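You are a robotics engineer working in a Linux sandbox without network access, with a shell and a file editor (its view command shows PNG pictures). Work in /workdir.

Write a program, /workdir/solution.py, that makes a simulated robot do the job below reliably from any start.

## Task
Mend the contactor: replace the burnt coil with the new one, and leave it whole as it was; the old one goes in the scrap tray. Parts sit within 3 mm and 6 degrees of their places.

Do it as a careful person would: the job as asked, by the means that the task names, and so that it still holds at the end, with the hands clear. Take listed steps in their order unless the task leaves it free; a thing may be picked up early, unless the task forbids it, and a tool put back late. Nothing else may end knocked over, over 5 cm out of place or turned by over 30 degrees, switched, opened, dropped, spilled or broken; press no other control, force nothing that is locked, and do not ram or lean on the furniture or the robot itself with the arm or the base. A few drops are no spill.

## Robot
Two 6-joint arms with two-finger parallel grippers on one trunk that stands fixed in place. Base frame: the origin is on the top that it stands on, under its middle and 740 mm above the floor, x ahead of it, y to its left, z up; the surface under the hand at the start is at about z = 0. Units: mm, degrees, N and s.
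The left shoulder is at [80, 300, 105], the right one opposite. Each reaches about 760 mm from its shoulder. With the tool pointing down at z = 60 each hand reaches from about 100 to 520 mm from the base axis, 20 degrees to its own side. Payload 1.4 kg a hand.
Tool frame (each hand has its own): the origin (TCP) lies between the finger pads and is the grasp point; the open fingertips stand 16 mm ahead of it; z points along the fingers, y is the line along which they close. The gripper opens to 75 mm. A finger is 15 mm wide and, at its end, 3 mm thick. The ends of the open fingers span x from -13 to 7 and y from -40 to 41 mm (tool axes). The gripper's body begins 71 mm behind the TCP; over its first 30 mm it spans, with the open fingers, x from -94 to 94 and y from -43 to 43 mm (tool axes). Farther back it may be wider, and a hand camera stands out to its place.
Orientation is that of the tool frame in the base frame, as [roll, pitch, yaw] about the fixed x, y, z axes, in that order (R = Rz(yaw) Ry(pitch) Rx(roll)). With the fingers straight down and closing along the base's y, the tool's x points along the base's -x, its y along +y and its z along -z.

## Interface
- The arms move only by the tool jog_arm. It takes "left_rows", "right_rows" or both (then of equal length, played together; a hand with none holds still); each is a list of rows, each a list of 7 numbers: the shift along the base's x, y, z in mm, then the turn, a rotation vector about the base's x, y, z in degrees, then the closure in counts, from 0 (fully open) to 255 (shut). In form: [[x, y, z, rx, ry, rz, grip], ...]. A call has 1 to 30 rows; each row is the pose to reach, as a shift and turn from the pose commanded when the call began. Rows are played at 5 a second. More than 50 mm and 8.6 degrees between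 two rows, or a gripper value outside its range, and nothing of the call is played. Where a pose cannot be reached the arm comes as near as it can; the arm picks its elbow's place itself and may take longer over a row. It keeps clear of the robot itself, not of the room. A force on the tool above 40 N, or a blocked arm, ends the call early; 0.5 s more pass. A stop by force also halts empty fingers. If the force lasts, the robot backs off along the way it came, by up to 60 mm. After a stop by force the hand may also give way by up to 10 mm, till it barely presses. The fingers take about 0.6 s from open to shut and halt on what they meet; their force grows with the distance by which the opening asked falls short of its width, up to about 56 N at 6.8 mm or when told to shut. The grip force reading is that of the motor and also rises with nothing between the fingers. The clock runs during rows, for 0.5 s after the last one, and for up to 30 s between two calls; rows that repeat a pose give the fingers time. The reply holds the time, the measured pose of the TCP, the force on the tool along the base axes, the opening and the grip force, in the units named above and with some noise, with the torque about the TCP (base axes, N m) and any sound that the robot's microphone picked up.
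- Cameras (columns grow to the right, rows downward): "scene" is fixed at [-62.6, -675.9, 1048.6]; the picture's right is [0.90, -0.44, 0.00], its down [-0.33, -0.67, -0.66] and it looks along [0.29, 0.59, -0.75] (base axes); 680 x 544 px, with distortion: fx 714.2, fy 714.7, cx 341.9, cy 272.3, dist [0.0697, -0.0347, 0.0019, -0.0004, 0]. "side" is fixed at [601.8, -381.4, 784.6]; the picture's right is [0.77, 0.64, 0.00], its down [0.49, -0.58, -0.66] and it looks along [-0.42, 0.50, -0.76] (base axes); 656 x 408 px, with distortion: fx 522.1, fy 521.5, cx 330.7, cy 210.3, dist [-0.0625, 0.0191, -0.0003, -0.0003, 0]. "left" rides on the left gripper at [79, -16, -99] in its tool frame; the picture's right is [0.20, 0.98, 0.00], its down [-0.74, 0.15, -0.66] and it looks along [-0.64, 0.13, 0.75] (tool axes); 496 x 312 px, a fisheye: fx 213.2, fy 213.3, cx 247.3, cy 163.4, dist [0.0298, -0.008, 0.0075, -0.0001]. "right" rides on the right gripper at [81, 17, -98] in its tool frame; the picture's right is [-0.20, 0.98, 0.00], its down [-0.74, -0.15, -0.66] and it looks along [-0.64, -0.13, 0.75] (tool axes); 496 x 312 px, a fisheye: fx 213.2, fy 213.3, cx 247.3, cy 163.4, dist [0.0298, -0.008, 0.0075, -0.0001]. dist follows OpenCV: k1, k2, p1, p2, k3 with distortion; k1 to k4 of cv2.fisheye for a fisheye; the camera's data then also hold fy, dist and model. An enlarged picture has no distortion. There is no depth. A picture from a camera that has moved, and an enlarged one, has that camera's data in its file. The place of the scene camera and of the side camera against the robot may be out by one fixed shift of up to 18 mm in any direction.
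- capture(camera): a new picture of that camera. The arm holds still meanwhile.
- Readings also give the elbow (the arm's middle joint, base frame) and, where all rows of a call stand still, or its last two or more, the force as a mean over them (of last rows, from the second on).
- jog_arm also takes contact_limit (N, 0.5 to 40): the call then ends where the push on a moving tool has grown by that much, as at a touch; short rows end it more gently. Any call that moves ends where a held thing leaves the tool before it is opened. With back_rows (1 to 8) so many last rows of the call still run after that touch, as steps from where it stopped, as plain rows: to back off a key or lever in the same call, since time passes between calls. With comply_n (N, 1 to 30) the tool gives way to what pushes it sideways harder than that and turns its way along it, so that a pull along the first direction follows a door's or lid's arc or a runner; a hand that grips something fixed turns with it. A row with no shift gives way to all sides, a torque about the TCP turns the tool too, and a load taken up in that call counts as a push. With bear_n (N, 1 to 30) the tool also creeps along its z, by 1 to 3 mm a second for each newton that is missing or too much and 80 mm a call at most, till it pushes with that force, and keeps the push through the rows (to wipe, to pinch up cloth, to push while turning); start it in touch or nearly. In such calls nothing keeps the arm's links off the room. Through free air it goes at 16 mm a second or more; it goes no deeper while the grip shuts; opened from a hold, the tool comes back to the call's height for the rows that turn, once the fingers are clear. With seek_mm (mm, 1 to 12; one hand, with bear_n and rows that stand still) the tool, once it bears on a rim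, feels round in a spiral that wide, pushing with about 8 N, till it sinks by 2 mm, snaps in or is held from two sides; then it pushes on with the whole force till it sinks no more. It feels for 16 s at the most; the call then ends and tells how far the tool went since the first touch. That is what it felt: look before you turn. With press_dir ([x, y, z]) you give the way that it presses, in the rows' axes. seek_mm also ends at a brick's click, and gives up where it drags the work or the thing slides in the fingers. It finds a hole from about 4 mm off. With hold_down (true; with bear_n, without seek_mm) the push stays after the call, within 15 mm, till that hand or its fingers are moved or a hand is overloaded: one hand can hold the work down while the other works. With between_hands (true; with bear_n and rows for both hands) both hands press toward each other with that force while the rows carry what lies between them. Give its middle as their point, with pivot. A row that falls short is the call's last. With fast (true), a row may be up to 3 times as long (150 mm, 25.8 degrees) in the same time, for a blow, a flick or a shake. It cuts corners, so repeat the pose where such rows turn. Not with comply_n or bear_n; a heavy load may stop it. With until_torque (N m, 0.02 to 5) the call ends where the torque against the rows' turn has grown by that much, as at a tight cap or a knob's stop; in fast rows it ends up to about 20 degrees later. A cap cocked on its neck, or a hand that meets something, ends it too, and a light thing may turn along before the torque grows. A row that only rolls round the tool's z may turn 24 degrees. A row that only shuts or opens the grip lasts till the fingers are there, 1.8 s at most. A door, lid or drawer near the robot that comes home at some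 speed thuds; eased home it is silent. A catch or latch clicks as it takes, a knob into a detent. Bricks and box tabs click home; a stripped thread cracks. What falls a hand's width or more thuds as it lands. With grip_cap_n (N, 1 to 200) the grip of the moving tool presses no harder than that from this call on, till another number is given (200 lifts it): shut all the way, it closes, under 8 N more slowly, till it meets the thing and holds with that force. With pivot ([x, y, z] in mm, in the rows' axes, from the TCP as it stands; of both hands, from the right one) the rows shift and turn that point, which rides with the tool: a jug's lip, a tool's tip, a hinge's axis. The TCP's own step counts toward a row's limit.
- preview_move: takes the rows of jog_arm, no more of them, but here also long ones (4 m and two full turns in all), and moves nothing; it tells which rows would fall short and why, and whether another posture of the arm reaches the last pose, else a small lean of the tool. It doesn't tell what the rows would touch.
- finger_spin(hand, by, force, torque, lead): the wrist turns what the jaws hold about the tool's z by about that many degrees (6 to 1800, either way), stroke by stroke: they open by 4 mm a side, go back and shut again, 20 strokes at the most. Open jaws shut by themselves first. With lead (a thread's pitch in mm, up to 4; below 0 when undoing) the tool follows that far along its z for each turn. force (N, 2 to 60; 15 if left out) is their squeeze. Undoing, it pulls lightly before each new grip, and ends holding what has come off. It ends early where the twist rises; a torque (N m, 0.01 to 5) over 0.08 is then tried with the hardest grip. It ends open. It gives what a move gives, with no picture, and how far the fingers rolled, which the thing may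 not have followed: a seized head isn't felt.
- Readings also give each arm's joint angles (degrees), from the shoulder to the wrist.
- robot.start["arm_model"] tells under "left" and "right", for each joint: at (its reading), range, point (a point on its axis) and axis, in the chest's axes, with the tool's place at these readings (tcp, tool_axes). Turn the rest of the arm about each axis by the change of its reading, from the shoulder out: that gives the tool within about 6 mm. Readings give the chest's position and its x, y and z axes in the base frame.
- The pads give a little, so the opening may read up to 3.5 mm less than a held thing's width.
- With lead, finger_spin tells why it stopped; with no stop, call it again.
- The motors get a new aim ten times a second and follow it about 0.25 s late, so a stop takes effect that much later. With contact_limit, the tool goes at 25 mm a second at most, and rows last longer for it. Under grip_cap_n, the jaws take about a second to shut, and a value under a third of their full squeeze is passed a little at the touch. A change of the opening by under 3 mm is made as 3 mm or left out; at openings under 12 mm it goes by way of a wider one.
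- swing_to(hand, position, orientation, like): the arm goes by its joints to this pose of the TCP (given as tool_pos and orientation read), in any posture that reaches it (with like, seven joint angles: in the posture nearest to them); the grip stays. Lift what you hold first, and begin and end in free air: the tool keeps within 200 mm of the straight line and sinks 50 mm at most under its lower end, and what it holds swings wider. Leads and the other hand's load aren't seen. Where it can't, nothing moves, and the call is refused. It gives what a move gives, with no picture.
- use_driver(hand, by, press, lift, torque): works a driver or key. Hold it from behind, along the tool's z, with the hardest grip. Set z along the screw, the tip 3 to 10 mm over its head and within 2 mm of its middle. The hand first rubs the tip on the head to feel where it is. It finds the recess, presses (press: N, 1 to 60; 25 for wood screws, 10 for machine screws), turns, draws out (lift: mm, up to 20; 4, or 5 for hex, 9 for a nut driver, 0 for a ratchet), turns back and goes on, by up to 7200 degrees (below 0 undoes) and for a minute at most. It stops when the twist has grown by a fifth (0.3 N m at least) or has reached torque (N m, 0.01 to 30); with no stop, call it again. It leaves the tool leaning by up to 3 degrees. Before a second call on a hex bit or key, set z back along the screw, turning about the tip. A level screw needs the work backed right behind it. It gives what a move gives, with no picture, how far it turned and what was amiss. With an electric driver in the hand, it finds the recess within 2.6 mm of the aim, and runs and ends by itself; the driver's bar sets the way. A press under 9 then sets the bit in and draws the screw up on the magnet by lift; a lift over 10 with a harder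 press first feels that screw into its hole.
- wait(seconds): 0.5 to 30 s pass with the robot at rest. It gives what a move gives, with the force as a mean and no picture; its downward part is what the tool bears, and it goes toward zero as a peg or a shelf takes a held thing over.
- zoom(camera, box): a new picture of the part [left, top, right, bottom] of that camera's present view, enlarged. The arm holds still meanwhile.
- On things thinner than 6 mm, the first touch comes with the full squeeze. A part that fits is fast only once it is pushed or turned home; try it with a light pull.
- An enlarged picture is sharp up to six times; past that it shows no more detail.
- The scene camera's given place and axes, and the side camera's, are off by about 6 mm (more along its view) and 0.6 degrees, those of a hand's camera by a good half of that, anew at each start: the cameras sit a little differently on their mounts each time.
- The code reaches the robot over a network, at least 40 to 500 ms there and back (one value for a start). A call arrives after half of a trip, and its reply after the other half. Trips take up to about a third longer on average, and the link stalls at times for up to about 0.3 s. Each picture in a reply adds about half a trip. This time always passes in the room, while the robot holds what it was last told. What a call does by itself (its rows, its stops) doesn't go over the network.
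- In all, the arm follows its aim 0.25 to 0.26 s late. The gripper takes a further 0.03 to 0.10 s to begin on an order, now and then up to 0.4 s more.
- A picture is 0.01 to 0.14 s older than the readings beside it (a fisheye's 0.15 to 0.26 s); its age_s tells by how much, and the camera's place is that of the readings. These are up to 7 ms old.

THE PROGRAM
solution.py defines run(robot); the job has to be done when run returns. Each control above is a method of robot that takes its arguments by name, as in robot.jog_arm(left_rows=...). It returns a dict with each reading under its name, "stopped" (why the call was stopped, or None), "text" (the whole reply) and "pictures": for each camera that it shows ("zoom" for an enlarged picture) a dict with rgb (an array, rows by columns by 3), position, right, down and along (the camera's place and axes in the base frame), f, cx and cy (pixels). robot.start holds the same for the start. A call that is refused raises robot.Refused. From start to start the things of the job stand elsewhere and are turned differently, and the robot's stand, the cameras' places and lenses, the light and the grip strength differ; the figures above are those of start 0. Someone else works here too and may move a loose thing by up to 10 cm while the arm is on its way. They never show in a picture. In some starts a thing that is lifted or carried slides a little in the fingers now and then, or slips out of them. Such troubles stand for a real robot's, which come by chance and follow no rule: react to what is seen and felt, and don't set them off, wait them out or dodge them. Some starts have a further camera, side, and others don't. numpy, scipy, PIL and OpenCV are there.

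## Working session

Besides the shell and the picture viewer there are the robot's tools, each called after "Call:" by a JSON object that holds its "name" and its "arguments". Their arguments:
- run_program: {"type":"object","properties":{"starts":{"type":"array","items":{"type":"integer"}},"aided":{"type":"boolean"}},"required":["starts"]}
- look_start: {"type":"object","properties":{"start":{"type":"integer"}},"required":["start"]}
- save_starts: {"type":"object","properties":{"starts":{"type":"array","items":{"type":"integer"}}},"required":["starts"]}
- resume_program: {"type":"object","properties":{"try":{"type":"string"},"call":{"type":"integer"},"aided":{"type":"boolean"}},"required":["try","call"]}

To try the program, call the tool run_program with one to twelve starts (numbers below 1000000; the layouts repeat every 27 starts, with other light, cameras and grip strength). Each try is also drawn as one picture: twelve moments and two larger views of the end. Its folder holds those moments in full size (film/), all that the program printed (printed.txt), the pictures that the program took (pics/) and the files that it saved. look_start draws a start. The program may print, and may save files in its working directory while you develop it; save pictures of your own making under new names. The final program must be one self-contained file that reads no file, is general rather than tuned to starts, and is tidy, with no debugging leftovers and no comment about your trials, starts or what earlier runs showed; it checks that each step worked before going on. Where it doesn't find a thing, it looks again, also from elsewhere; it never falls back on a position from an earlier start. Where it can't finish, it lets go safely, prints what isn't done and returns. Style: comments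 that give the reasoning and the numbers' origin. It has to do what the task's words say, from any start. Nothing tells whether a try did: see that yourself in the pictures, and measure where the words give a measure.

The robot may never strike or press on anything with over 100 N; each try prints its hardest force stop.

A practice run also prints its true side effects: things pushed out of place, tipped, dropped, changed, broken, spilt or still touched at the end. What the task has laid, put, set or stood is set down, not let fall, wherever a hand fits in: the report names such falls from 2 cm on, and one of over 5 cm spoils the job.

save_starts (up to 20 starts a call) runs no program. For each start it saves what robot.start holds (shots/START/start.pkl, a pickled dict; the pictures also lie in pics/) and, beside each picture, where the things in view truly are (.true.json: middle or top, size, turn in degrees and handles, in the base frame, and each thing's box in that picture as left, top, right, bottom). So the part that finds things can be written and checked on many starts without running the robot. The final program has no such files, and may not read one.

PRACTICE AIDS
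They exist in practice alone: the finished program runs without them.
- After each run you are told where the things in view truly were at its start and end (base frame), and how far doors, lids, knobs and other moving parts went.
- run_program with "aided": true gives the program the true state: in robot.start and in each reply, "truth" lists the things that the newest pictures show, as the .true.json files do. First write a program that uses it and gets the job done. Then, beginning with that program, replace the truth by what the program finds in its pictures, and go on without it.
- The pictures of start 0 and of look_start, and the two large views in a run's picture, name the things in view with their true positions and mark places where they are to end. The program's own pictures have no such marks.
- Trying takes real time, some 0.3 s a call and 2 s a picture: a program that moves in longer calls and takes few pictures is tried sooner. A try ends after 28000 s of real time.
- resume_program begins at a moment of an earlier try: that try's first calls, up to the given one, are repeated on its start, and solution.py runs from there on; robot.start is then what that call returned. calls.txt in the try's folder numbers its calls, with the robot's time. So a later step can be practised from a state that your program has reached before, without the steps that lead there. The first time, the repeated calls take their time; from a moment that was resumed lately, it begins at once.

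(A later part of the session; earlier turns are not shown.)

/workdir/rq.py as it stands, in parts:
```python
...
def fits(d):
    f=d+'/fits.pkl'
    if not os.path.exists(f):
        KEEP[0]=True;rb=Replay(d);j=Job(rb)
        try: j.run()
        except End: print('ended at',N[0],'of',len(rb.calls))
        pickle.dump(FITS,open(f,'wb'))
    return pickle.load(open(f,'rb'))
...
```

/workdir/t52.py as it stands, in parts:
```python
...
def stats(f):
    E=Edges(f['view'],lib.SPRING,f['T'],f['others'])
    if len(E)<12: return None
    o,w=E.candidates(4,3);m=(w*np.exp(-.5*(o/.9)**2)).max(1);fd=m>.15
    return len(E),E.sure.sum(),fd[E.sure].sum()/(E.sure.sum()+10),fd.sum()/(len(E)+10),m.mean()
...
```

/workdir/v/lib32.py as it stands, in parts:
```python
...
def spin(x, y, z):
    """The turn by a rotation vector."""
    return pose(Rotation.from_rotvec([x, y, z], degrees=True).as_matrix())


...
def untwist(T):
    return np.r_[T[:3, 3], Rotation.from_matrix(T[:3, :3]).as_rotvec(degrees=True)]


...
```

View /workdir/v/a.png

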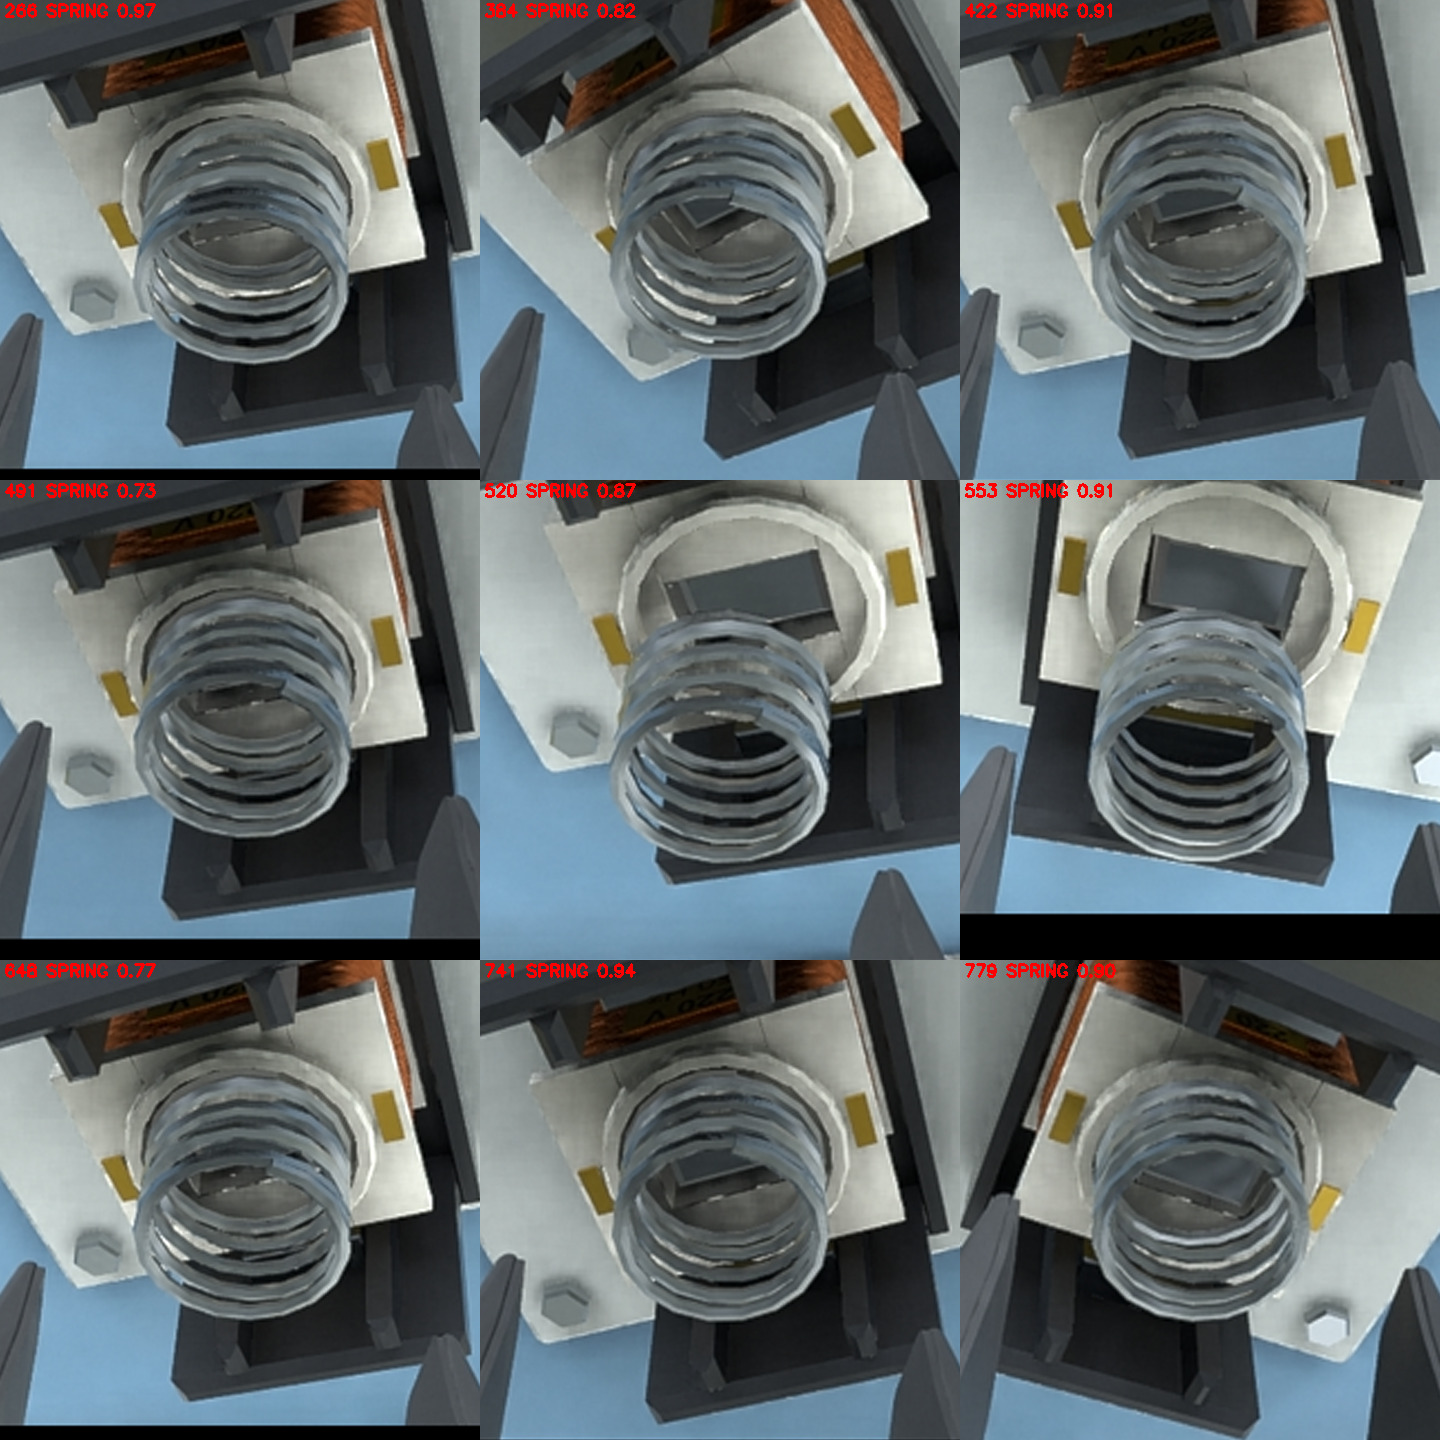

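```bash
cd /workdir && grep -n "class Helix" -A48 src/a_geometry.py; cat src/f_bench.py
```

```text
193:class Helix(Shape):
194-    """A right-hand spring about z, with flat ends. Its outline depends on where it is seen from."""
195-
196-    def __init__(self, radius, wire, height, turns, flat, colour):
197-        self.solids, self.wire, self.colour = [], wire, np.array(colour, float)
198-        k = np.linspace(0, turns, turns * 80)
199-        rise = np.clip((k - flat) / (turns - 2 * flat), 0, 1)
200-        angle = 2 * np.pi * k
201-        self.core = np.c_[radius * np.sin(angle), -radius * np.cos(angle), wire + (height - 2 * wire) * rise]
202-        along = np.gradient(self.core, axis=0)
203-        self.points, self.tangents = self.core, along / np.linalg.norm(along, axis=1)[:, None]
204-        a = np.radians(np.arange(16) * 22.5)
205-        self.hull = np.array([((radius + wire) * np.cos(t), (radius + wire) * np.sin(t), h)
206-                              for t in a for h in (0, height)])
207-        self.low, self.high = self.hull.min(0), self.hull.max(0)
208-        self.middle = (self.low + self.high) / 2
209-
210-    def outline(self, T):
211-        X, along = super().outline(T)
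212-        out = np.cross(along, X)
213-        out *= self.wire / np.linalg.norm(out, axis=1)[:, None]
214-        return np.vstack([X + out, X - out]), np.vstack([along, along])
215-
216-    def cast(self, origin, rays):
217-        length = np.linalg.norm(rays, axis=1)
218-        to = self.core - origin
219-        ahead = (rays / length[:, None]) @ to.T
220-        # The wire is taken as a string of beads, a little thinner so that it leaves its own outline free.
221-        hit = (to ** 2).sum(1) - ahead ** 2 < (0.93 * self.wire) ** 2
222-        depth = np.where(hit & (ahead > 0), ahead + self.wire, np.inf).min(1) / length
223-        return depth, np.tile(self.colour, (len(rays), 1)), np.zeros((len(rays), 3))
224-
225-
# ----------------------------------------------------------------------------------------------
# The bench: what stands where, and how things are found on it.
# ----------------------------------------------------------------------------------------------

CELL = 4  # mm; the chart of the table covers what the hands can reach and the leaflet behind it
CELLS = np.stack(np.meshgrid(np.arange(70, 760, CELL), np.arange(-620, 620, CELL), [0.0], indexing="ij"), -1)[:, :, 0]
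FIXED = (0.05, 0.05, 0.05, 0.02, 0.02, 0.02)  # freedom of the bolted base, in mm and degrees
SEATED = (1.5, 1.5, 1.5, 2, 2, 3)
STANDING = (4, 4, 0.7, 0.7, 0.7, 5)
LOOSE = (6, 6, 0.5, 0.3, 0.3, 8)
ASKEW = (5, 5, 5, 7, 7, 8)
# A true fit finds 70 to 99 % of the edges, but a shape in a wrong lie can still find 60 %, and the spring even more.
GOOD, FAIR, SURE, CERTAIN = 0.45, 0.55, 0.7, 0.82
PAD = np.array([-4.0, 0, 6])  # the middle of the pads' outer part, in the tool's frame


class Thing:
    """Something on the table. Unless it is known, its pose T is only a guess; in a hand it has none."""

    def __init__(self, name, shape, T=None, bulk=None):
        self.name, self.shape, self.T, self.known = name, shape, T, T is not None
        self.bulk = bulk or [solid for solid in shape.solids if np.ptp(solid.points, axis=0).min() > 1]
        self.rests = [shift(-shape.middle[0], -shape.middle[1], 0)]  # how it may lie, its middle over the origin
        self.radius = size(shape.high - shape.low) / 2

    def put_at(self, T, known=True):
        self.T, self.known = T, known

    def distance(self, points):
        """No more than each point's distance from the thing, and negative inside it."""
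        local = self.T[:3, :3].T @ points.reshape(-1, 3).T - (self.T[:3, 3] @ self.T[:3, :3])[:, None]
        gap = np.maximum(self.shape.low[:, None] - local, local - self.shape.high[:, None]).max(0)
        near = gap < 70
        if near.any():
            close = local[:, near].T
            gap[near] = np.min([solid.distance(close) for solid in self.bulk], axis=0)
        return gap.reshape(points.shape[:-1])

    @property
    def middle(self):
        return apply(self.T, self.shape.middle)

    @property
    def heights(self):
        return apply(self.T, self.shape.hull)[:, 2]

    def grounded(self, turn):
        """The pose with this orientation that touches the table, its middle over the origin."""
        T = pose(turn[:3, :3]) @ shift(*-self.shape.middle)
        return raised(T, -apply(T, self.shape.hull)[:, 2].min())


# A way to hold a part: the line that the fingers close along, as a turn about its z (and a roll towards that),
# the part's width there, and the pads' height on it.
Hold = namedtuple("Hold", "turn width height cost roll", defaults=[0, 0])


class Part(Thing):
    """A loose part.

    seat is the height of its foot in the contactor, and entry how far above that it meets its guides.
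    It is best gripped with the hand pitched forward by pitch. It is as good as before when turned by symmetry.
    """

    def __init__(self, name, shape, seat, entry, holds, pitch, force=60, symmetry=180):
        hull = Solid(shape.hull, MAT, outlined=False)
        super().__init__(name, shape, bulk=[hull])
        self.seat, self.entry, self.force, self.symmetry = seat, entry, force, symmetry
        self.round = not shape.solids
        ways = []
        for hold, back, tilt in product(holds, (0, 180), range(-180, 180, 5)):
            grasp = raised(spin(hold.roll, 0, 0) @ aimed((0, 0, 0), tilt, hold.turn + back) @ shift(*-PAD), hold.height)
            fingers = apply(grasp, finger_points(hold.width + 1))
            if all(solid.distance(fingers).min() > -0.5 for solid in shape.solids):
                ways.append((grasp, hold.width, hold.cost + abs(tilt - pitch) / 10))
        self.grasps, self.widths, self.awkward = map(np.array, zip(*ways))
        steps = [np.linspace(a, b, int((b - a) / 10) + 2) for a, b in zip(shape.low, shape.high)]
        grid = np.stack(np.meshgrid(*steps), -1).reshape(-1, 3)
        self.skin = np.vstack([shape.hull, grid[(hull.distance(grid) < 1) & (hull.distance(grid) > -6)]])
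        # It can lie on each face of its hull that its middle stands well over. The spring's two ends are alike.
        for normal in hull.planes[np.argsort(-np.abs(hull.planes[:, :3]).max(1)), :3]:
            turn = Rotation.align_vectors([(0, 0, -1), (1, 0.3, 0)], [normal, (1, 0.3, 0.1)], weights=[1e6, 1])[0]
            lie = self.grounded(turn.as_matrix())
            corners = apply(lie, shape.hull)
            steady = ConvexHull(corners[corners[:, 2] < 0.2, :2]).equations[:, 2].max() < -0.8
            new = all(rest[2, :3] @ lie[2, :3] < 0.9 for rest in self.rests) and not (self.round and lean(lie) > 176)
            if steady and new:
                self.rests.append(lie)

    def like(self, T, other):
        """The pose T, turned about the part's axis to the other's heading as far as that leaves the part the same."""
        turn = heading(inv(T) @ other)
        return T @ spin(0, 0, turn if self.round else self.symmetry * round(turn / self.symmetry))

    def toppling(self, lie):
        """Slants from which it drops onto this lie when let go: 0.65 of the way to where it would fall over."""
        corners = apply(lie, self.shape.hull)
        foot, height = corners[corners[:, 2] < 0.1], apply(lie, self.shape.middle)[2]
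        ways = [v / size(v) for v in np.vstack([lie[:3, :3].T, -lie[:3, :3].T]) * (1, 1, 0) if size(v) > 0.8]
        return [self.grounded(spin(*0.65 * np.degrees(np.arctan2((foot @ v).max(), height)) * np.cross(UP, v)) @ lie)
                for v in ways]


def unlike(seen, colour):
    """0 for pixels of this colour, 1 for clearly different ones. Shade counts for little, hue for much."""
    shade = np.log((seen.sum(-1) + 30) / (np.sum(colour, -1) + 30))
    return 1 - np.exp(-((hue(seen) - hue(np.asarray(colour, float))) ** 2).sum(-1) / 0.07 ** 2 - (shade / 0.9) ** 2)


def patches(mask, least=4):
    """The connected patches of a mask of the chart that are so many cells wide, each as the points of its cells."""
    wide = cv2.morphologyEx(mask.astype(np.uint8), cv2.MORPH_OPEN, np.ones((least, least)))
    count, labels = cv2.connectedComponents(wide)
    return [CELLS[labels == k] for k in range(1, count)]


def box_about(centre, radius, height):
    return np.array([(centre[0] + radius * np.cos(a), centre[1] + radius * np.sin(a), z)
                     for a in np.radians(np.arange(0, 360, 45)) for z in (0, height)])


class Bench:
    def __init__(self):
        # Entries: the core's top is 26 mm over the coil's seat, the coil's ring 3 mm high, the carrier's
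        # middle leg 14 mm long and the cover's guide walls 40 mm high. The pads' heights keep the fingertips
        # over the base's rim and the coil's ring. The wrist can only lift the cover clear when pitched by
        # 20 degrees or more. The costly holds are for a part that has fallen over. A harder squeeze than
        # 20 N can shoot the round spring out of the fingers.
        coil = [Hold(0, 46, 19.5), Hold(90, 38, 19.5)]
        spring = [Hold(turn, 30, 17) for turn in range(0, 180, 15)] + [Hold(0, 20, 10, cost=10, roll=90)]
        self.old = Part("burnt coil", OLD_COIL, 20, 26, coil, 20)
        self.new = Part("new coil", NEW_COIL, 20, 26, coil, 20)
        self.spring = Part("spring", SPRING, 48, 3, spring, 15, force=20, symmetry=15)
        self.carrier = Part("carrier", CARRIER, 54, 14, [Hold(0, 40, 31), Hold(90, 62, 14, cost=5)], 15, symmetry=360)
        self.cover = Part("cover", COVER, 24, 40, [Hold(0, 56, 55), Hold(90, 45, 80, cost=5)], 20, symmetry=360)
        self.parts = [self.old, self.new, self.spring, self.carrier, self.cover]
        self.base, self.tray = Thing("base", BASE), Thing("scrap tray", TRAY)
        # The chart gives the leaflet's place to about 8 mm, so it gets that much more room.
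        self.leaflet = Thing("leaflet", Shape([Solid(LEAFLET.hull * (1.08, 1.04, 1.02), WHITE, False)]))
        self.stand = Thing("robot", STAND, np.eye(4))
        self.things = [self.base, self.tray, self.leaflet, self.stand, *self.parts]
        self.clutter = []  # whatever else stands on the table
        self.sights = []  # wide views, each with the hand's mat colour and what that hand had before its camera
        self.bare = np.zeros(CELLS.shape[:2], bool)
        self.marks = None  # the print on the cover's top, as first seen

    def seat(self, part):
        return self.base.T @ shift(0, 0, part.seat)

    def standing(self, but=None):
        return [thing for thing in self.things + self.clutter if thing.T is not None and thing is not but]

    def scene(self, but=None):
        return [(thing.shape, thing.T) for thing in self.things if thing.known and thing is not but]

    def clearance(self, points, but=None):
        return np.min([thing.distance(points) for thing in self.standing(but)], axis=0)

    # -- the chart

    def glance(self, hand):
        self.sights.append((hand.capture(), hand.mat, hand.in_front()))

    def colours(self, view, mat, height=0):
        """The colour that a view shows at each cell, in the light that makes the mat look as listed."""
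        X = apply(inv(view.T), CELLS + (0, 0, height))
        uv = view.pixels(X).astype(np.float32)
        return cv2.remap(view.smooth, uv[..., 0], uv[..., 1], cv2.INTER_LINEAR) * (MAT / mat), view.shows(X), X

    def yellow_patches(self, height):
        """Yellow things in the newest sight, as they would lie at this height."""
        seen, shown, _ = self.colours(*self.sights[-1][:2], height)
        red, green, blue = np.moveaxis(seen, -1, 0)
        yellow = shown & (green > 1.7 * blue + 10) & (np.abs(red / (green + 1) - 1.15) < 0.3)
        return patches(cv2.morphologyEx(yellow.astype(np.uint8), cv2.MORPH_CLOSE, np.ones((3, 3))), least=1)

    def judge(self, view, mat, in_front):
        """The cells that a sight shows as mat, those that no known thing comes near hiding, and its dark spots."""
        seen, shown, X = self.colours(view, mat)
        hidden = np.zeros_like(shown)
        scene = in_front + [(shape, inv(view.T) @ T) for shape, T in self.scene()]
        hidden[shown] = trace(scene, X[shown] / X[shown][:, 2:])[3] >= 0
        light = np.clip(seen.mean(-1), 0, 255).astype(np.uint8)
        like_mat = (np.linalg.norm(hue(seen) - hue(np.array(MAT)), axis=-1) < 0.04) & (light > 0.4 * np.mean(MAT))
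        clear = shown & (cv2.dilate(hidden.astype(np.uint8), np.ones((5, 5))) == 0)
        # Shadows are wide and soft, while the spring is a small dark spot of almost the mat's hue.
        return shown & ~hidden & like_mat, clear, clear & (light < 0.8 * cv2.medianBlur(light, 17))

    def chart(self):
        """Marks the bare mat. Returns the middles of the patches that neither it nor a known thing accounts for."""
        mat, clear, dark = np.sum([self.judge(*sight) for sight in self.sights], axis=0)
        self.bare = (mat > 0) & (dark <= 0.55 * clear)
        # A larger patch is the table's edge, and a farther one is out of the hands' way.
        found = [patch for patch in patches((clear > 0) & ~self.bare)
                 if np.ptp(patch, axis=0).max() < 260 and patch[:, 0].min() < 560]
        # What is not known is taken as 55 mm high, and as a little wider than it shows.
        lumps = [np.vstack([patch + corner for corner in box_about((0, 0), 10, 55)]) for patch in found]
        self.clutter = [Thing("something", Shape([Solid(lump, GREY, False)]), np.eye(4)) for lump in lumps]
        return [patch.mean(0) for patch in found]

    def strike_out(self, centre, radius):
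        self.bare &= np.linalg.norm(CELLS[..., :2] - centre[:2], axis=-1) > radius

    def still_bare(self, hand, centre, radius):
        """Whether the mat is free there, as far as the hand can see past its load."""
        mat, clear, _ = self.judge(hand.capture(), hand.mat, hand.in_front())
        return not patches(clear & ~mat & (np.linalg.norm(CELLS[..., :2] - centre[:2], axis=-1) < radius))

    def place_leaflet(self):
        """Its foot is a rectangle without bare mat inside and with much of it along the front and the ends."""
        best, middle = 0, np.array(self.bare.shape[::-1]) / 2
        depth, length = (int(side / CELL) for side in (LEAFLET.high - LEAFLET.low)[:2])
        for angle in range(-40, 41):
            M = cv2.getRotationMatrix2D(tuple(middle), -angle, 1)
            bare = cv2.warpAffine(self.bare.astype(np.float32), M, self.bare.shape[::-1])
            inner, outer = (cv2.boxFilter(bare, -1, (length + 2 * band, depth + 2 * band), normalize=False,
                                          borderType=cv2.BORDER_CONSTANT) for band in (0, 3))
            score = outer - 2 * inner
            if score.max() > best:
                row, column = np.unravel_index(score.argmax(), score.shape)
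                column, row = cv2.invertAffineTransform(M) @ (column, row, 1)
                best = score.max()
                self.leaflet.put_at(shift(*(CELLS[0, 0] + (CELL * row, CELL * column, 0))) @ spin(0, 0, angle))

    # -- single things

    def cover_turn(self, hand, T):
        """The half turn, or none, that puts the cover's pose T right; only its terminal marks tell the ends apart.

        Their picture matches the first one by about 0.95 the same way round, and by 0.77 the other way.
        """
        top = apply(T, np.stack(np.meshgrid(np.linspace(-22, 22, 111), np.linspace(-27, 27, 136), [89]), -1)[:, :, 0])
        view = hand.zoom(top.reshape(-1, 3))
        uv = view.pixels(apply(inv(view.T), top)).astype(np.float32)
        light = cv2.remap(view.smooth[..., 1], uv[..., 0], uv[..., 1], cv2.INTER_LINEAR) + 1
        ink = np.minimum(cv2.GaussianBlur(light, (0, 0), 1) / cv2.GaussianBlur(light, (0, 0), 5), 1)
        ink[:, 32:-32] = 1  # the window in the middle is the same either way
        if self.marks is None:
            self.marks = ink[4:-4, 4:-4]  # which leaves 1.6 mm to slide
        same, other = (cv2.matchTemplate(np.rot90(ink, k).copy(), self.marks, cv2.TM_CCOEFF_NORMED).max()
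                       for k in (0, 2))
        return spin(0, 0, 180 * (other > max(same + 0.05, 0.7)))

    def lies(self, thing, centre):
        """Lists of the ways in which a thing may lie near a point, likeliest first, each with its freedom."""
        def headed(rests, step):
            return [spin(0, 0, turn) @ rest for rest in rests for turn in range(0, 360, step)]
        yield headed(thing.rests[:1], 15), LOOSE
        if isinstance(thing, Part) and thing.T is not None:
            # It may have come down on the contactor, at any height and tilted a little.
            near = size((centre - self.base.middle)[:2]) < 150
            tilts = (0, 0), (20, 0), (-20, 0), (0, 20), (0, -20)
            slants = [spin(x, y, z) @ thing.T for x, y in tilts for z in (-25, 0, 25)]
            yield [raised(thing.grounded(T), z) for T in slants for z in range(0, 101 if near else 1, 16)], ASKEW
            yield headed(thing.rests[1:], 20), ASKEW
            if near:
                yield [raised(T, z) for T in headed(thing.rests, 30) for z in (20, 42, 64)], ASKEW

    def recognise(self, hand, thing, centre, reach, lists):
        """Looks for a thing within reach of a point, in these lies. Returns a fit, or None.

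        Its picture in each lie is slid over a close view; the best few matches are then fitted.
        """
        n, others = 124, self.scene(but=thing)
        top = max(thing.shape.high[2], 0 if thing.T is None else thing.heights.max())
        view = hand.zoom(box_about(centre, reach + 0.7 * thing.radius, top))
        seen = cv2.resize(view.smooth, (n, n), interpolation=cv2.INTER_AREA) * (MAT / hand.mat)
        grid = np.stack(np.meshgrid(np.arange(n), np.arange(n)), -1).reshape(-1, 2)
        uv = (grid + 0.5) * view.rgb.shape[1::-1] / n - 0.5
        rays = view.rays(uv)
        depth, behind, _, _ = trace([(shape, inv(view.T) @ T) for shape, T in others] + hand.in_front(), rays)
        # For each pixel: how high up the known thing is that it shows, and how ill that explains its colour.
        cover = view.T[2, 3] + np.minimum(depth, 1e4) * np.minimum(rays @ view.T[2, :3], -1e-3)
        unexplained = unlike(seen, behind.reshape(n, n, 3))

        @lru_cache(maxsize=None)
        def gain(colour, height):
            """What each pixel gains by this colour; 0.2 is allowed for the perspective, which changes as it slides."""
            return ((unexplained - unlike(seen, colour) + 0.2) * (cover.reshape(n, n) < height)).astype(np.float32)

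        def match(lie):
            middle = np.r_[centre[:2], apply(lie, thing.shape.middle)[2]]
            anchor = np.abs(uv - view.pixels(apply(inv(view.T), middle))).sum(1).argmin()
            places = view.on_level(uv, middle[2])
            _, colours, _, hit = trace([(thing.shape, inv(view.T) @ shift(*centre[:2], 0) @ lie)], rays)
            score = np.zeros((n, n))
            for colour in map(tuple, np.unique(colours[hit == 0], axis=0)):
                mask = ((colours == colour).all(1) & (hit == 0)).reshape(n, n).astype(np.float32)
                score += cv2.filter2D(gain(WIRES if colour == STEEL else colour, round(middle[2]) + 8), -1, mask,
                                      anchor=(int(anchor % n), int(anchor // n)), borderType=cv2.BORDER_CONSTANT)
            score = np.where(np.linalg.norm(places - middle, axis=1) < reach, score.ravel(), 0)
            return score.max() * (score.max() > 0.1 * (hit == 0).sum()), shift(*places[score.argmax(), :2], 0) @ lie

        def candidates():
            # A part that has slid down into the contactor shows too little to be matched, so its way is tried first.
            if isinstance(thing, Part) and thing.T is not None and size((thing.middle - self.base.T[:3, 3])[:2]) < 40:
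                yield [raised(thing.like(self.seat(thing), thing.T), z) for z in range(0, thing.entry + 4, 4)], SEATED
            for lies, freedom in lists:
                matches = sorted(map(match, lies), key=lambda found: -found[0])[:8 if freedom is ASKEW else 4]
                yield [T for score, T in matches if score > 0], freedom
        best = None
        for places, freedom in candidates():
            fits = [hand.measure(view, thing.shape, T, freedom, others) for T in places]
            fit = max(fits, key=lambda fit: fit.merit, default=None)
            if fit and fit.quality > GOOD:
                close = hand.zoom(apply(fit.place, thing.shape.hull))
                for _ in range(2):
                    fit = hand.measure(close, thing.shape, fit.place, freedom, others)
                if fit.quality > SURE and fit.beats(best):
                    best = fit
            if best and best.quality > CERTAIN:
                break
        return best
```

```bash
cd /workdir && cat dev2.py; cat t52.py
```

```text
import sys,pickle,time,os,glob;sys.path.insert(0,'/workdir')
import lib
from lib import *
from dv import draw,mont,load,plot
np.set_printoptions(precision=2,suppress=True,linewidth=220)
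LIMIT=[1000,2000];LOG=[None];N=[0];CALLS=[];FITS=[];T0=[0]
def log(*a):
    if LOG[0]: print(f'[{N[0]}]',*a,file=LOG[0],flush=True)
NAMES={id(getattr(lib,n)):n for n in 'BASE COVER CARRIER NEW_COIL OLD_COIL SPRING TRAY WHOLE'.split()}
def lean_reply(r):
    r=dict(r);r['pictures']={k:{a:b for a,b in p.items() if a!='rgb'} for k,p in r.get('pictures',{}).items()};return r
class Spy:
    def __init__(s,rb):
        s.rb,s.start,s.Refused=rb,rb.start,rb.Refused;LOG[0]=open('log.txt','w');s.t0=time.time()
    def __getattr__(s,name):
        f=getattr(s.rb,name)
        def g(**k):
            if N[0]>LIMIT[0] or time.time()-s.t0>LIMIT[1]: raise End()
            try: r=f(**k)
            except s.Refused as e: log('!! REFUSED',name,e,str(k)[:300]);raise
            N[0]+=1;CALLS.append((name,k,lean_reply(r)));T0[0]=r.get('time',T0[0])
            extra=[l for l in r['text'].split('\n') if 'sound' in l or 'hear' in l]
            if r['stopped'] or extra: log(f'!! {name}',r['stopped'],extra)
            return r
        return g
    def dump(s): pickle.dump((lean_reply(s.start),CALLS),open('calls.pkl','wb'))
class End(BaseException): pass
class Replay:
    class Refused(Exception): pass
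    def __init__(s,d,until=10**9,out=None):
        s.start,s.calls=pickle.load(open(d+'/calls.pkl','rb'));s.until=until;N[0]=0;LOG[0]=out;FITS.clear()
        rd=lambda f:cv2.imread(f)[:,:,::-1].copy()
        for c,p in s.start['pictures'].items(): p['rgb']=rd(f'{d}/pics/000_{c}.png')
        s.files=[f for f in sorted(glob.glob(d+'/pics/*.png'),key=lambda f:int(os.path.basename(f).split('_')[0])) if '/000_' not in f];s.rd=rd
    def __getattr__(s,name):
        def g(**k):
            if N[0]>=min(len(s.calls),s.until) or s.calls[N[0]][0]!=name: raise End()
            r=lean_reply(s.calls[N[0]][2]);N[0]+=1
            for p in r['pictures'].values(): p['rgb']=s.rd(s.files.pop(0))
            return r
        return g
KEEP=[False]
_fit=Fit.__init__
def fit(self,view,shape,guess,spread,others=(),about=np.eye(4),wide=1):
    _fit(self,view,shape,guess,spread,others,about,wide)
    n=NAMES.get(id(shape),'fingers')
    log(f'    fit {n} q={self.quality:.2f} n={self.count} f={view.f:.0f} d={untwist(inv(guess)@self.T).round(1)}')
    if KEEP[0]: FITS.append(dict(call=N[0],name=n,view=view,shape=shape,guess=guess,T=self.T,q=self.quality,spread=spread,about=about,wide=wide,others=others))
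Fit.__init__=fit
def show(f,scale=1,guess=False):
    im=draw(f['view'],[(f['shape'],f['guess' if guess else 'T'])],scale,f['others'])
    cv2.putText(im,f"{f['call']} {f['name']} {f['q']:.2f}",(4,16),0,.55,(0,0,255),2);return im
def chartpic(b,name=None):
    im=np.zeros(b.bare.shape+(3,),np.uint8);im[b.bare]=(180,120,60)
    for t in b.standing():
        m=t.distance(CELLS+(0,0,max(2,t.T[2,3]+1)))<0
        im[m]=im[m]//2+np.array((0,0,120) if t.name=='something' else (0,120,0),np.uint8)
    im=cv2.resize(im[::-1,::-1],None,fx=2,fy=2,interpolation=cv2.INTER_NEAREST)
    if name: cv2.imwrite(name,im)
    return im
def wrap(cls,name,after=None):
    f=getattr(cls,name)
    def g(self,*a,**k):
        d=' '.join(getattr(x,'name',x) if hasattr(x,'name') or isinstance(x,str) else '' for x in a)
        if not after: log(f'> {name} {d} t={T0[0]}')
        try: r=f(self,*a,**k)
        except Trouble as e:
            if not getattr(e,'seen',0): e.seen=1;log(f'!! TROUBLE in {name}: {e}')
            raise
        if after: log(after(self,r,*a,**k))
        return r
    setattr(cls,name,g)
for n in 'take put find insert set_down press recover survey steer unload pick_out tip_in'.split(): wrap(Job,n)
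def _st(h,r,goal,pace=0,free=0): return f'  straight {h.name[0]} to {goal[:3,3].round(1)} short {r.round(1)} F {h.force} w {h.width}'
wrap(Hand,'straight',_st);wrap(Hand,'nudge',lambda h,r,g,p:f'  nudge z {g[2,3]:.1f} short {between(h.tool,g).round(1)} F {h.force} fr {h.friction[:,1:3].ravel().round(1)}')
wrap(Hand,'lower',lambda h,r,most,push=0:f'  lower {most:.1f} held={r} z {(h.tool@h.hold)[2,3]:.1f} F {h.force}')
wrap(Hand,'bear',lambda h,r,f:f'  bear {f.round(1)} z {h.tool[2,3]:.1f} lean {lean(h.tool@h.hold):.1f} F {h.force} M {h.reply[h.name+"_ft_torque"]}')
wrap(Hand,'feel_round',lambda h,r:f'  feel z {(h.tool@h.hold)[2,3]:.1f}')
wrap(Hand,'shut',lambda h,r,f:f'  shut w {h.width}')
wrap(Planner,'taking',lambda p,r,part,place:f'  taking {r[0].name} q={r[0].joints_for(part.T@r[1]).round()} grasp={untwist(r[1]@spin(0,180,0)).round()} w={r[2]} {tuple(map(int,r[3]))}')
wrap(Planner,'leaving',lambda p,r,h,place:f'  leaving {r[0]} {untwist(r[1]).round()} q={h.joints_for(r[1]@inv(h.hold)).round()} hold={untwist(inv(h.hold)@spin(0,180,0)).round(1)}')
wrap(Planner,'route',lambda p,r,h,q:f'  route {h.name} n={len(r)} top={h.tool_at(r)[:,2,3].max():.0f}')
_is=Job.is_in
def is_in(self,part,place):
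    r=_is(self,part,place)
    if place=='seat' and part.known and N[0]!=getattr(part,'ln',0) and not setattr(part,'ln',N[0]) and size(part.T[:2,3]-self.bench.base.T[:2,3])<20: log(f'  in seat {part.name} {r}',untwist(inv(part.like(self.bench.seat(part),part.T))@part.T).round(1))
    return r
Job.is_in=is_in
_gb=lib.gap_between
def gb(*a):
    r=_gb(*a);log(f'    gap {r[0]:.2f} {r[1]:.2f}');return r
lib.gap_between=gb
wrap(Hand,'rise',lambda h,r,z:f'  rise to {z:.1f} got {h.tool[2,3]:.1f} slack {h.slack(h.q):.1f}')
wrap(Planner,'lacking',lambda p,r,h:f'  lacking {r}')
wrap(Job,'carry',lambda j,r,h,q:f'  carry {r}')
from rq import *
def stats(f):
    E=Edges(f['view'],lib.SPRING,f['T'],f['others'])
    if len(E)<12: return None
    o,w=E.candidates(4,3);m=(w*np.exp(-.5*(o/.9)**2)).max(1);fd=m>.15
    return len(E),E.sure.sum(),fd[E.sure].sum()/(E.sure.sum()+10),fd.sum()/(len(E)+10),m.mean()
if __name__=='__main__':
  for r,calls in (('031_start35',(105,112,261,270,271,272,273,274,280,283,285,317)),('031_start27',range(330,345)),('029_start0',range(255,275)),('029_start4',range(275,290))):
    for f in fits('runs/'+r):
        if f['name']=='SPRING' and f['call'] in calls and f['q']>.5:
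            s=stats(f);print(r[-7:],f['call'],'q %.2f'%f['q'],'n %d sure %d qs %.2f qall %.2f m %.2f'%s)
```

```bash
cd /workdir && cat > t60.py <<'E'
from rq import *
from t52 import stats
F=fits('runs/032_start61')
for c in (266,384,422,491,648,741,779):
    f=max([f for f in F if f['call']==c and f['name']=='SPRING'],key=lambda f:f['q'])
    print(c, 'q',round(f['q'],2),'spread',np.diag(f['spread']).round(1) if np.ndim(f['spread'])>1 else f['spread'])
    for a in range(0,360,30):
        t=time.time()
        g=Fit(f['view'],lib.SPRING,f['guess']@spin(0,0,a),f['spread'],f['others'],spin(0,0,-a)@f['about'])
        s=stats(dict(f,T=g.T))
        print('   ',a,'q %.2f n %d'%(g.quality,g.count),'sure %d qs %.2f qall %.2f m %.3f'%s[1:],untwist(inv(f['guess'])@g.T@spin(0,0,-a)).round(1),'%.2fs'%(time.time()-t))
E
python3 t60.py; sed -n '/def measure/,/def believe/p' src/e_hand.py
```

```text
266 q 0.97 spread [1.5 1.5 1.5 2.  2.  3. ]
    0 q 0.97 n 522 sure 93 qs 0.88 qall 0.90 m 0.575 [-1.6 -0.3 -0.2 -0.7 -0.5  0.1] 0.13s
    30 q 0.93 n 570 sure 94 qs 0.84 qall 0.87 m 0.533 [-1.8 -0.1  0.3 -0.7 -0.5 -1.4] 0.11s
    60 q 0.85 n 547 sure 95 qs 0.76 qall 0.88 m 0.536 [-1.1 -0.5 -0.  -1.  -1.1 -0.1] 0.11s
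    90 q 0.80 n 522 sure 94 qs 0.70 qall 0.86 m 0.510 [-1.2 -0.4  0.4 -1.2 -1.2 -1. ] 0.11s
    120 q 0.73 n 478 sure 98 qs 0.64 qall 0.84 m 0.511 [-0.1 -0.6 -0.2 -1.4 -2.  -0.7] 0.10s
    150 q 0.68 n 525 sure 105 qs 0.60 qall 0.81 m 0.480 [-0.2 -0.8  0.2 -1.3 -2.  -1.3] 0.10s
    180 q 0.62 n 547 sure 126 qs 0.56 qall 0.79 m 0.446 [-0.4 -0.8  0.9 -1.5 -2.1 -0.5] 0.10s
    210 q 0.60 n 537 sure 83 qs 0.48 qall 0.81 m 0.499 [-2.4  0.1 -1.3 -0.5 -0.2  1.9] 0.10s
    240 q 0.75 n 558 sure 88 qs 0.64 qall 0.84 m 0.500 [-2.3  0.2 -0.8 -0.4 -0.5  1.8] 0.10s
    270 q 0.85 n 531 sure 92 qs 0.77 qall 0.86 m 0.528 [-2.8  0.4  0.   0.1  0.1  1.9] 0.11s
    300 q 0.94 n 552 sure 95 qs 0.86 qall 0.89 m 0.544 [-2.5  0.2 -0.1 -0.   0.6  0.9] 0.10s
    330 q 0.96 n 530 sure 92 qs 0.85 qall 0.89 m 0.563 [-2.1  0.  -0.1 -0.3 -0.   0.9] 0.10s
384 q 0.82 spread [1.5 1.5 1.5 2.  2.  3. ]
    0 q 0.82 n 467 sure 56 qs 0.70 qall 0.84 m 0.508 [-0.6  0.7 -0.6 -1.8 -1.  -0.5] 0.11s
    30 q 0.77 n 455 sure 56 qs 0.65 qall 0.82 m 0.488 [ 0.2  0.2 -1.2 -2.3 -0.6 -0.7] 0.11s
    60 q 0.82 n 512 sure 57 qs 0.70 qall 0.81 m 0.496 [-1.   1.1  0.8 -0.4 -0.8 -0.2] 0.11s
    90 q 0.62 n 487 sure 60 qs 0.49 qall 0.80 m 0.481 [ 0.7  0.1 -0.8 -2.2 -1.1 -0.5] 0.11s
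    120 q 0.61 n 458 sure 60 qs 0.49 qall 0.79 m 0.488 [ 0.6  0.2 -0.3 -2.1 -0.8 -0.4] 0.11s
    150 q 0.63 n 512 sure 34 qs 0.41 qall 0.84 m 0.542 [-2.4  1.9 -1.   0.1  0.5  0.8] 0.11s
    180 q 0.79 n 523 sure 42 qs 0.60 qall 0.87 m 0.554 [-2.4  2.  -0.5  0.2  0.5  1.3] 0.11s
    210 q 0.88 n 536 sure 52 qs 0.73 qall 0.88 m 0.570 [-2.3  1.9 -0.2  0.   0.4  1. ] 0.11s
    240 q 0.92 n 527 sure 53 qs 0.79 qall 0.89 m 0.590 [-1.9  1.7 -0.4 -0.1  0.   0.3] 0.12s
    270 q 0.83 n 503 sure 56 qs 0.71 qall 0.86 m 0.565 [-1.5  1.3 -0.6 -0.6 -0.1 -1. ] 0.11s
    300 q 0.86 n 492 sure 58 qs 0.71 qall 0.84 m 0.537 [-1.1  1.  -0.7 -1.  -0.3 -0.8] 0.11s
    330 q 0.83 n 496 sure 57 qs 0.73 qall 0.81 m 0.525 [-1.1  1.  -0.3 -0.7 -0.6 -0.2] 0.12s
422 q 0.91 spread [1.5 1.5 1.5 2.  2.  3. ]
    0 q 0.91 n 453 sure 70 qs 0.82 qall 0.85 m 0.505 [-1.6  1.1  0.2 -3.6 -1.   0. ] 0.11s
    30 q 0.89 n 466 sure 68 qs 0.73 qall 0.81 m 0.485 [-1.7  1.2  0.7 -3.6  0.2 -0.1] 0.11s
    60 q 0.78 n 452 sure 68 qs 0.67 qall 0.82 m 0.478 [-1.8  1.4  1.2 -3.  -0.2 -0.5] 0.11s
    90 q 0.69 n 465 sure 72 qs 0.61 qall 0.78 m 0.463 [-1.7  1.4  1.7 -1.7 -0.5 -0.1] 0.11s
    120 q 0.69 n 450 sure 68 qs 0.56 qall 0.77 m 0.462 [-1.8  1.5  2.2 -2.3 -0.4 -0.2] 0.10s
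    150 q 0.49 n 479 sure 36 qs 0.30 qall 0.85 m 0.523 [-3.1  2.1 -0.3 -1.   0.3  1.4] 0.11s
    180 q 0.82 n 497 sure 48 qs 0.69 qall 0.87 m 0.530 [-3.3  2.2  0.4 -1.   0.3  1.9] 0.11s
    210 q 0.96 n 526 sure 57 qs 0.84 qall 0.91 m 0.570 [-3.1  2.1  0.5 -1.4  0.2  1.7] 0.11s
    240 q 0.93 n 529 sure 57 qs 0.84 qall 0.91 m 0.594 [-2.9  2.   0.5 -1.4  0.4  0.5] 0.11s
    270 q 0.94 n 493 sure 58 qs 0.79 qall 0.90 m 0.583 [-2.4  1.6  0.1 -2.2  0.2 -0.6] 0.11s
    300 q 0.94 n 478 sure 59 qs 0.83 qall 0.90 m 0.569 [-2.1  1.5  0.1 -2.2 -0.9 -1.5] 0.11s
    330 q 0.89 n 467 sure 64 qs 0.78 qall 0.84 m 0.539 [-1.9  1.4  0.2 -2.2 -1.2 -0.9] 0.11s
491 q 0.73 spread [1.5 1.5 1.5 2.  2.  3. ]
    0 q 0.73 n 555 sure 106 qs 0.62 qall 0.81 m 0.524 [ 2.8 -1.  -2.7  0.2 -1.1  0.4] 0.12s
    30 q 0.65 n 566 sure 108 qs 0.62 qall 0.81 m 0.526 [ 2.5 -0.9 -2.  -0.1 -0.2 -0.3] 0.12s
    60 q 0.62 n 568 sure 109 qs 0.55 qall 0.80 m 0.511 [ 1.8 -0.7 -0.9 -0.3  0.5 -0.5] 0.12s
    90 q 0.59 n 569 sure 111 qs 0.54 qall 0.78 m 0.482 [ 1.8 -0.7 -0.4  0.2 -0.6 -0.6] 0.12s
    120 q 0.62 n 540 sure 108 qs 0.58 qall 0.77 m 0.482 [ 1.1 -0.4  0.5  0.  -2.   0.4] 0.12s
    150 q 0.80 n 553 sure 69 qs 0.65 qall 0.85 m 0.491 [ 1.2 -0.7 -3.6 -1.   0.5  3.4] 0.11s
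    180 q 0.93 n 584 sure 85 qs 0.83 qall 0.89 m 0.528 [ 1.4 -0.6 -3.5 -0.4  0.4  2.3] 0.12s
    210 q 0.91 n 590 sure 89 qs 0.84 qall 0.91 m 0.577 [ 1.6 -0.6 -3.4  0.1  0.4  1.3] 0.11s
    240 q 0.90 n 591 sure 98 qs 0.81 qall 0.89 m 0.579 [ 1.7 -0.6 -3.2  0.1  0.4 -0.3] 0.11s
    270 q 0.89 n 586 sure 97 qs 0.79 qall 0.83 m 0.542 [ 0.7 -0.  -1.9  0.3 -1.2 -1.1] 0.11s
    300 q 0.87 n 575 sure 98 qs 0.81 qall 0.84 m 0.514 [ 0.7 -0.  -1.6  0.3 -2.  -1.1] 0.11s
    330 q 0.86 n 544 sure 102 qs 0.74 qall 0.83 m 0.506 [ 1.1 -0.3 -1.5 -0.2 -2.7  0.3] 0.11s
648 q 0.77 spread [1.5 1.5 1.5 2.  2.  3. ]
    0 q 0.77 n 517 sure 113 qs 0.70 qall 0.83 m 0.511 [-0.1  0.1 -0.6 -0.6 -2.1 -0.3] 0.11s
    30 q 0.76 n 523 sure 120 qs 0.66 qall 0.79 m 0.513 [ 0.2  0.1 -0.4 -1.3 -1.2 -0.8] 0.10s
    60 q 0.66 n 512 sure 121 qs 0.59 qall 0.81 m 0.499 [ 0.4 -0.  -0.2 -1.6 -0.8  0.3] 0.10s
    90 q 0.61 n 545 sure 116 qs 0.56 qall 0.80 m 0.496 [-0.9  0.5  1.7 -0.1 -0.8  0.5] 0.11s
    120 q 0.63 n 537 sure 115 qs 0.56 qall 0.79 m 0.500 [-0.9  0.5  2.  -0.  -1.1 -0.3] 0.11s
    150 q 0.59 n 533 sure 74 qs 0.49 qall 0.83 m 0.528 [-1.9  0.7 -1.3 -0.6 -0.1  1.6] 0.11s
    180 q 0.81 n 538 sure 88 qs 0.65 qall 0.85 m 0.528 [-2.4  0.9 -0.4 -0.4  0.   2.7] 0.11s
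    210 q 0.94 n 543 sure 98 qs 0.87 qall 0.91 m 0.569 [-2.1  0.8 -0.3 -0.4 -0.1  2.2] 0.11s
    240 q 0.94 n 549 sure 99 qs 0.86 qall 0.89 m 0.588 [-1.5  0.7 -0.6 -0.4 -0.2  0.8] 0.11s
    270 q 0.90 n 538 sure 107 qs 0.80 qall 0.87 m 0.577 [-1.   0.5 -0.7 -0.5 -0.6 -0.6] 0.11s
    300 q 0.85 n 511 sure 109 qs 0.76 qall 0.86 m 0.565 [-0.8  0.3 -0.7 -0.6 -0.9 -1.5] 0.11s
    330 q 0.79 n 529 sure 112 qs 0.70 qall 0.82 m 0.523 [-0.3  0.2 -0.7 -0.2 -1.8 -0.6] 0.11s
741 q 0.94 spread [1.5 1.5 1.5 2.  2.  3. ]
    0 q 0.94 n 418 sure 65 qs 0.80 qall 0.82 m 0.530 [-2.3 -0.5 -0.4 -1.5 -2.8 -0.4] 0.10s
    30 q 0.90 n 414 sure 58 qs 0.76 qall 0.83 m 0.494 [-2.6 -0.4  0.2 -2.  -1.6 -0.6] 0.10s
    60 q 0.76 n 437 sure 57 qs 0.66 qall 0.80 m 0.462 [-2.6 -0.5  0.6 -2.4 -0.8 -0.7] 0.10s
    90 q 0.69 n 442 sure 62 qs 0.60 qall 0.77 m 0.442 [-3.  -0.3  1.5 -1.6 -0.4 -0.2] 0.11s
    120 q 0.62 n 443 sure 63 qs 0.51 qall 0.78 m 0.467 [-3.3  0.   2.5  0.2 -0.5 -0.1] 0.11s
    150 q 0.60 n 444 sure 63 qs 0.49 qall 0.78 m 0.468 [-3.4  0.1  3.   0.5 -0.5 -0.2] 0.10s
    180 q 0.57 n 485 sure 42 qs 0.38 qall 0.85 m 0.515 [-4.3  0.2 -0.2 -0.4  0.2  1.9] 0.10s
    210 q 0.94 n 491 sure 55 qs 0.80 qall 0.90 m 0.543 [-4.4  0.2  0.3 -0.5  0.3  1.9] 0.10s
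    240 q 0.91 n 498 sure 58 qs 0.79 qall 0.91 m 0.569 [-4.2  0.1  0.3 -0.6  0.3  0.8] 0.11s
    270 q 0.96 n 485 sure 56 qs 0.85 qall 0.90 m 0.581 [-3.6 -0.  -0.1 -0.7 -0.3 -0.3] 0.10s
    300 q 0.89 n 453 sure 58 qs 0.79 qall 0.87 m 0.574 [-3.2 -0.2 -0.2 -0.7 -1.3 -1.3] 0.10s
    330 q 0.92 n 425 sure 60 qs 0.83 qall 0.84 m 0.561 [-2.8 -0.2 -0.2 -0.5 -2.3 -1. ] 0.10s
779 q 0.9 spread [1.5 1.5 1.5 2.  2.  3. ]
    0 q 0.90 n 425 sure 41 qs 0.71 qall 0.86 m 0.562 [ 1.8  0.1 -1.6 -1.  -2.  -0.5] 0.12s
    30 q 0.82 n 454 sure 43 qs 0.66 qall 0.86 m 0.555 [ 1.5  0.1 -0.9 -0.7 -1.3 -0.3] 0.13s
    60 q 0.83 n 459 sure 42 qs 0.67 qall 0.86 m 0.532 [ 1.6  0.2 -0.7 -1.1 -1.5 -0.8] 0.13s
    90 q 0.75 n 448 sure 44 qs 0.61 qall 0.82 m 0.515 [ 1.9  0.3 -0.5 -1.1 -2.  -0.4] 0.13s
    120 q 0.86 n 461 sure 20 qs 0.50 qall 0.89 m 0.546 [-0.2 -1.5 -2.  -4.   0.8  0.4] 0.13s
    150 q 0.82 n 450 sure 27 qs 0.54 qall 0.82 m 0.500 [-0.4 -0.3  0.1  1.3 -1.3  0.2] 0.12s
    180 q 0.64 n 465 sure 20 qs 0.30 qall 0.90 m 0.554 [ 0.3 -1.  -1.9 -3.2  0.3  0.6] 0.13s
    210 q 0.84 n 462 sure 21 qs 0.48 qall 0.91 m 0.557 [ 0.3 -1.1 -1.4 -3.1  0.3  1.1] 0.14s
    240 q 0.80 n 490 sure 25 qs 0.54 qall 0.92 m 0.582 [ 0.9 -0.6 -1.8 -2.3 -0.4  0.6] 0.13s
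    270 q 0.77 n 477 sure 33 qs 0.56 qall 0.91 m 0.590 [ 1.3 -0.5 -1.9 -2.6 -1.  -0.3] 0.13s
    300 q 0.74 n 498 sure 39 qs 0.59 qall 0.87 m 0.573 [ 1.4 -0.3 -1.9 -2.3 -1.  -0.8] 0.13s
    330 q 0.79 n 463 sure 44 qs 0.61 qall 0.87 m 0.559 [ 1.8 -0.2 -1.9 -2.  -1.9 -1.2] 0.12s
    def measure(self, view, shape, T, freedom, others):
        """Fits a shape that should stand at T, give or take its freedom (six spreads, in the room's axes)."""
        about = inv(T) @ shift(*apply(T, shape.middle))
        guess = inv(self.camera) @ T
        cameras = [self.tool_at(self.q, self.error + step) @ self.mount for step in 0.01 * np.eye(18)]
        J = np.array([untwist(inv(camera @ guess @ about) @ T @ about) for camera in cameras]).T / 0.01
        spread = J @ self.doubt @ J.T + np.diag(np.square(freedom))
        scene = self.in_front() + [(other, inv(self.camera) @ place) for other, place in others]
        far = np.sqrt(np.trace(spread[:3, :3])) > 4
        fit = Fit(view, shape, guess, np.linalg.cholesky(spread), scene, about, wide=1 + far)
        gain = self.doubt @ J.T @ np.linalg.inv(spread)
        fit.error = self.error + gain @ untwist(inv(guess @ about) @ fit.T @ about)
        fit.doubt = self.doubt - gain @ (spread - np.linalg.inv(np.linalg.inv(spread) + fit.information)) @ gain.T
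        fit.place = self.tool_at(self.q, fit.error) @ self.mount @ fit.T
        return fit

    def believe(self, fit):
```

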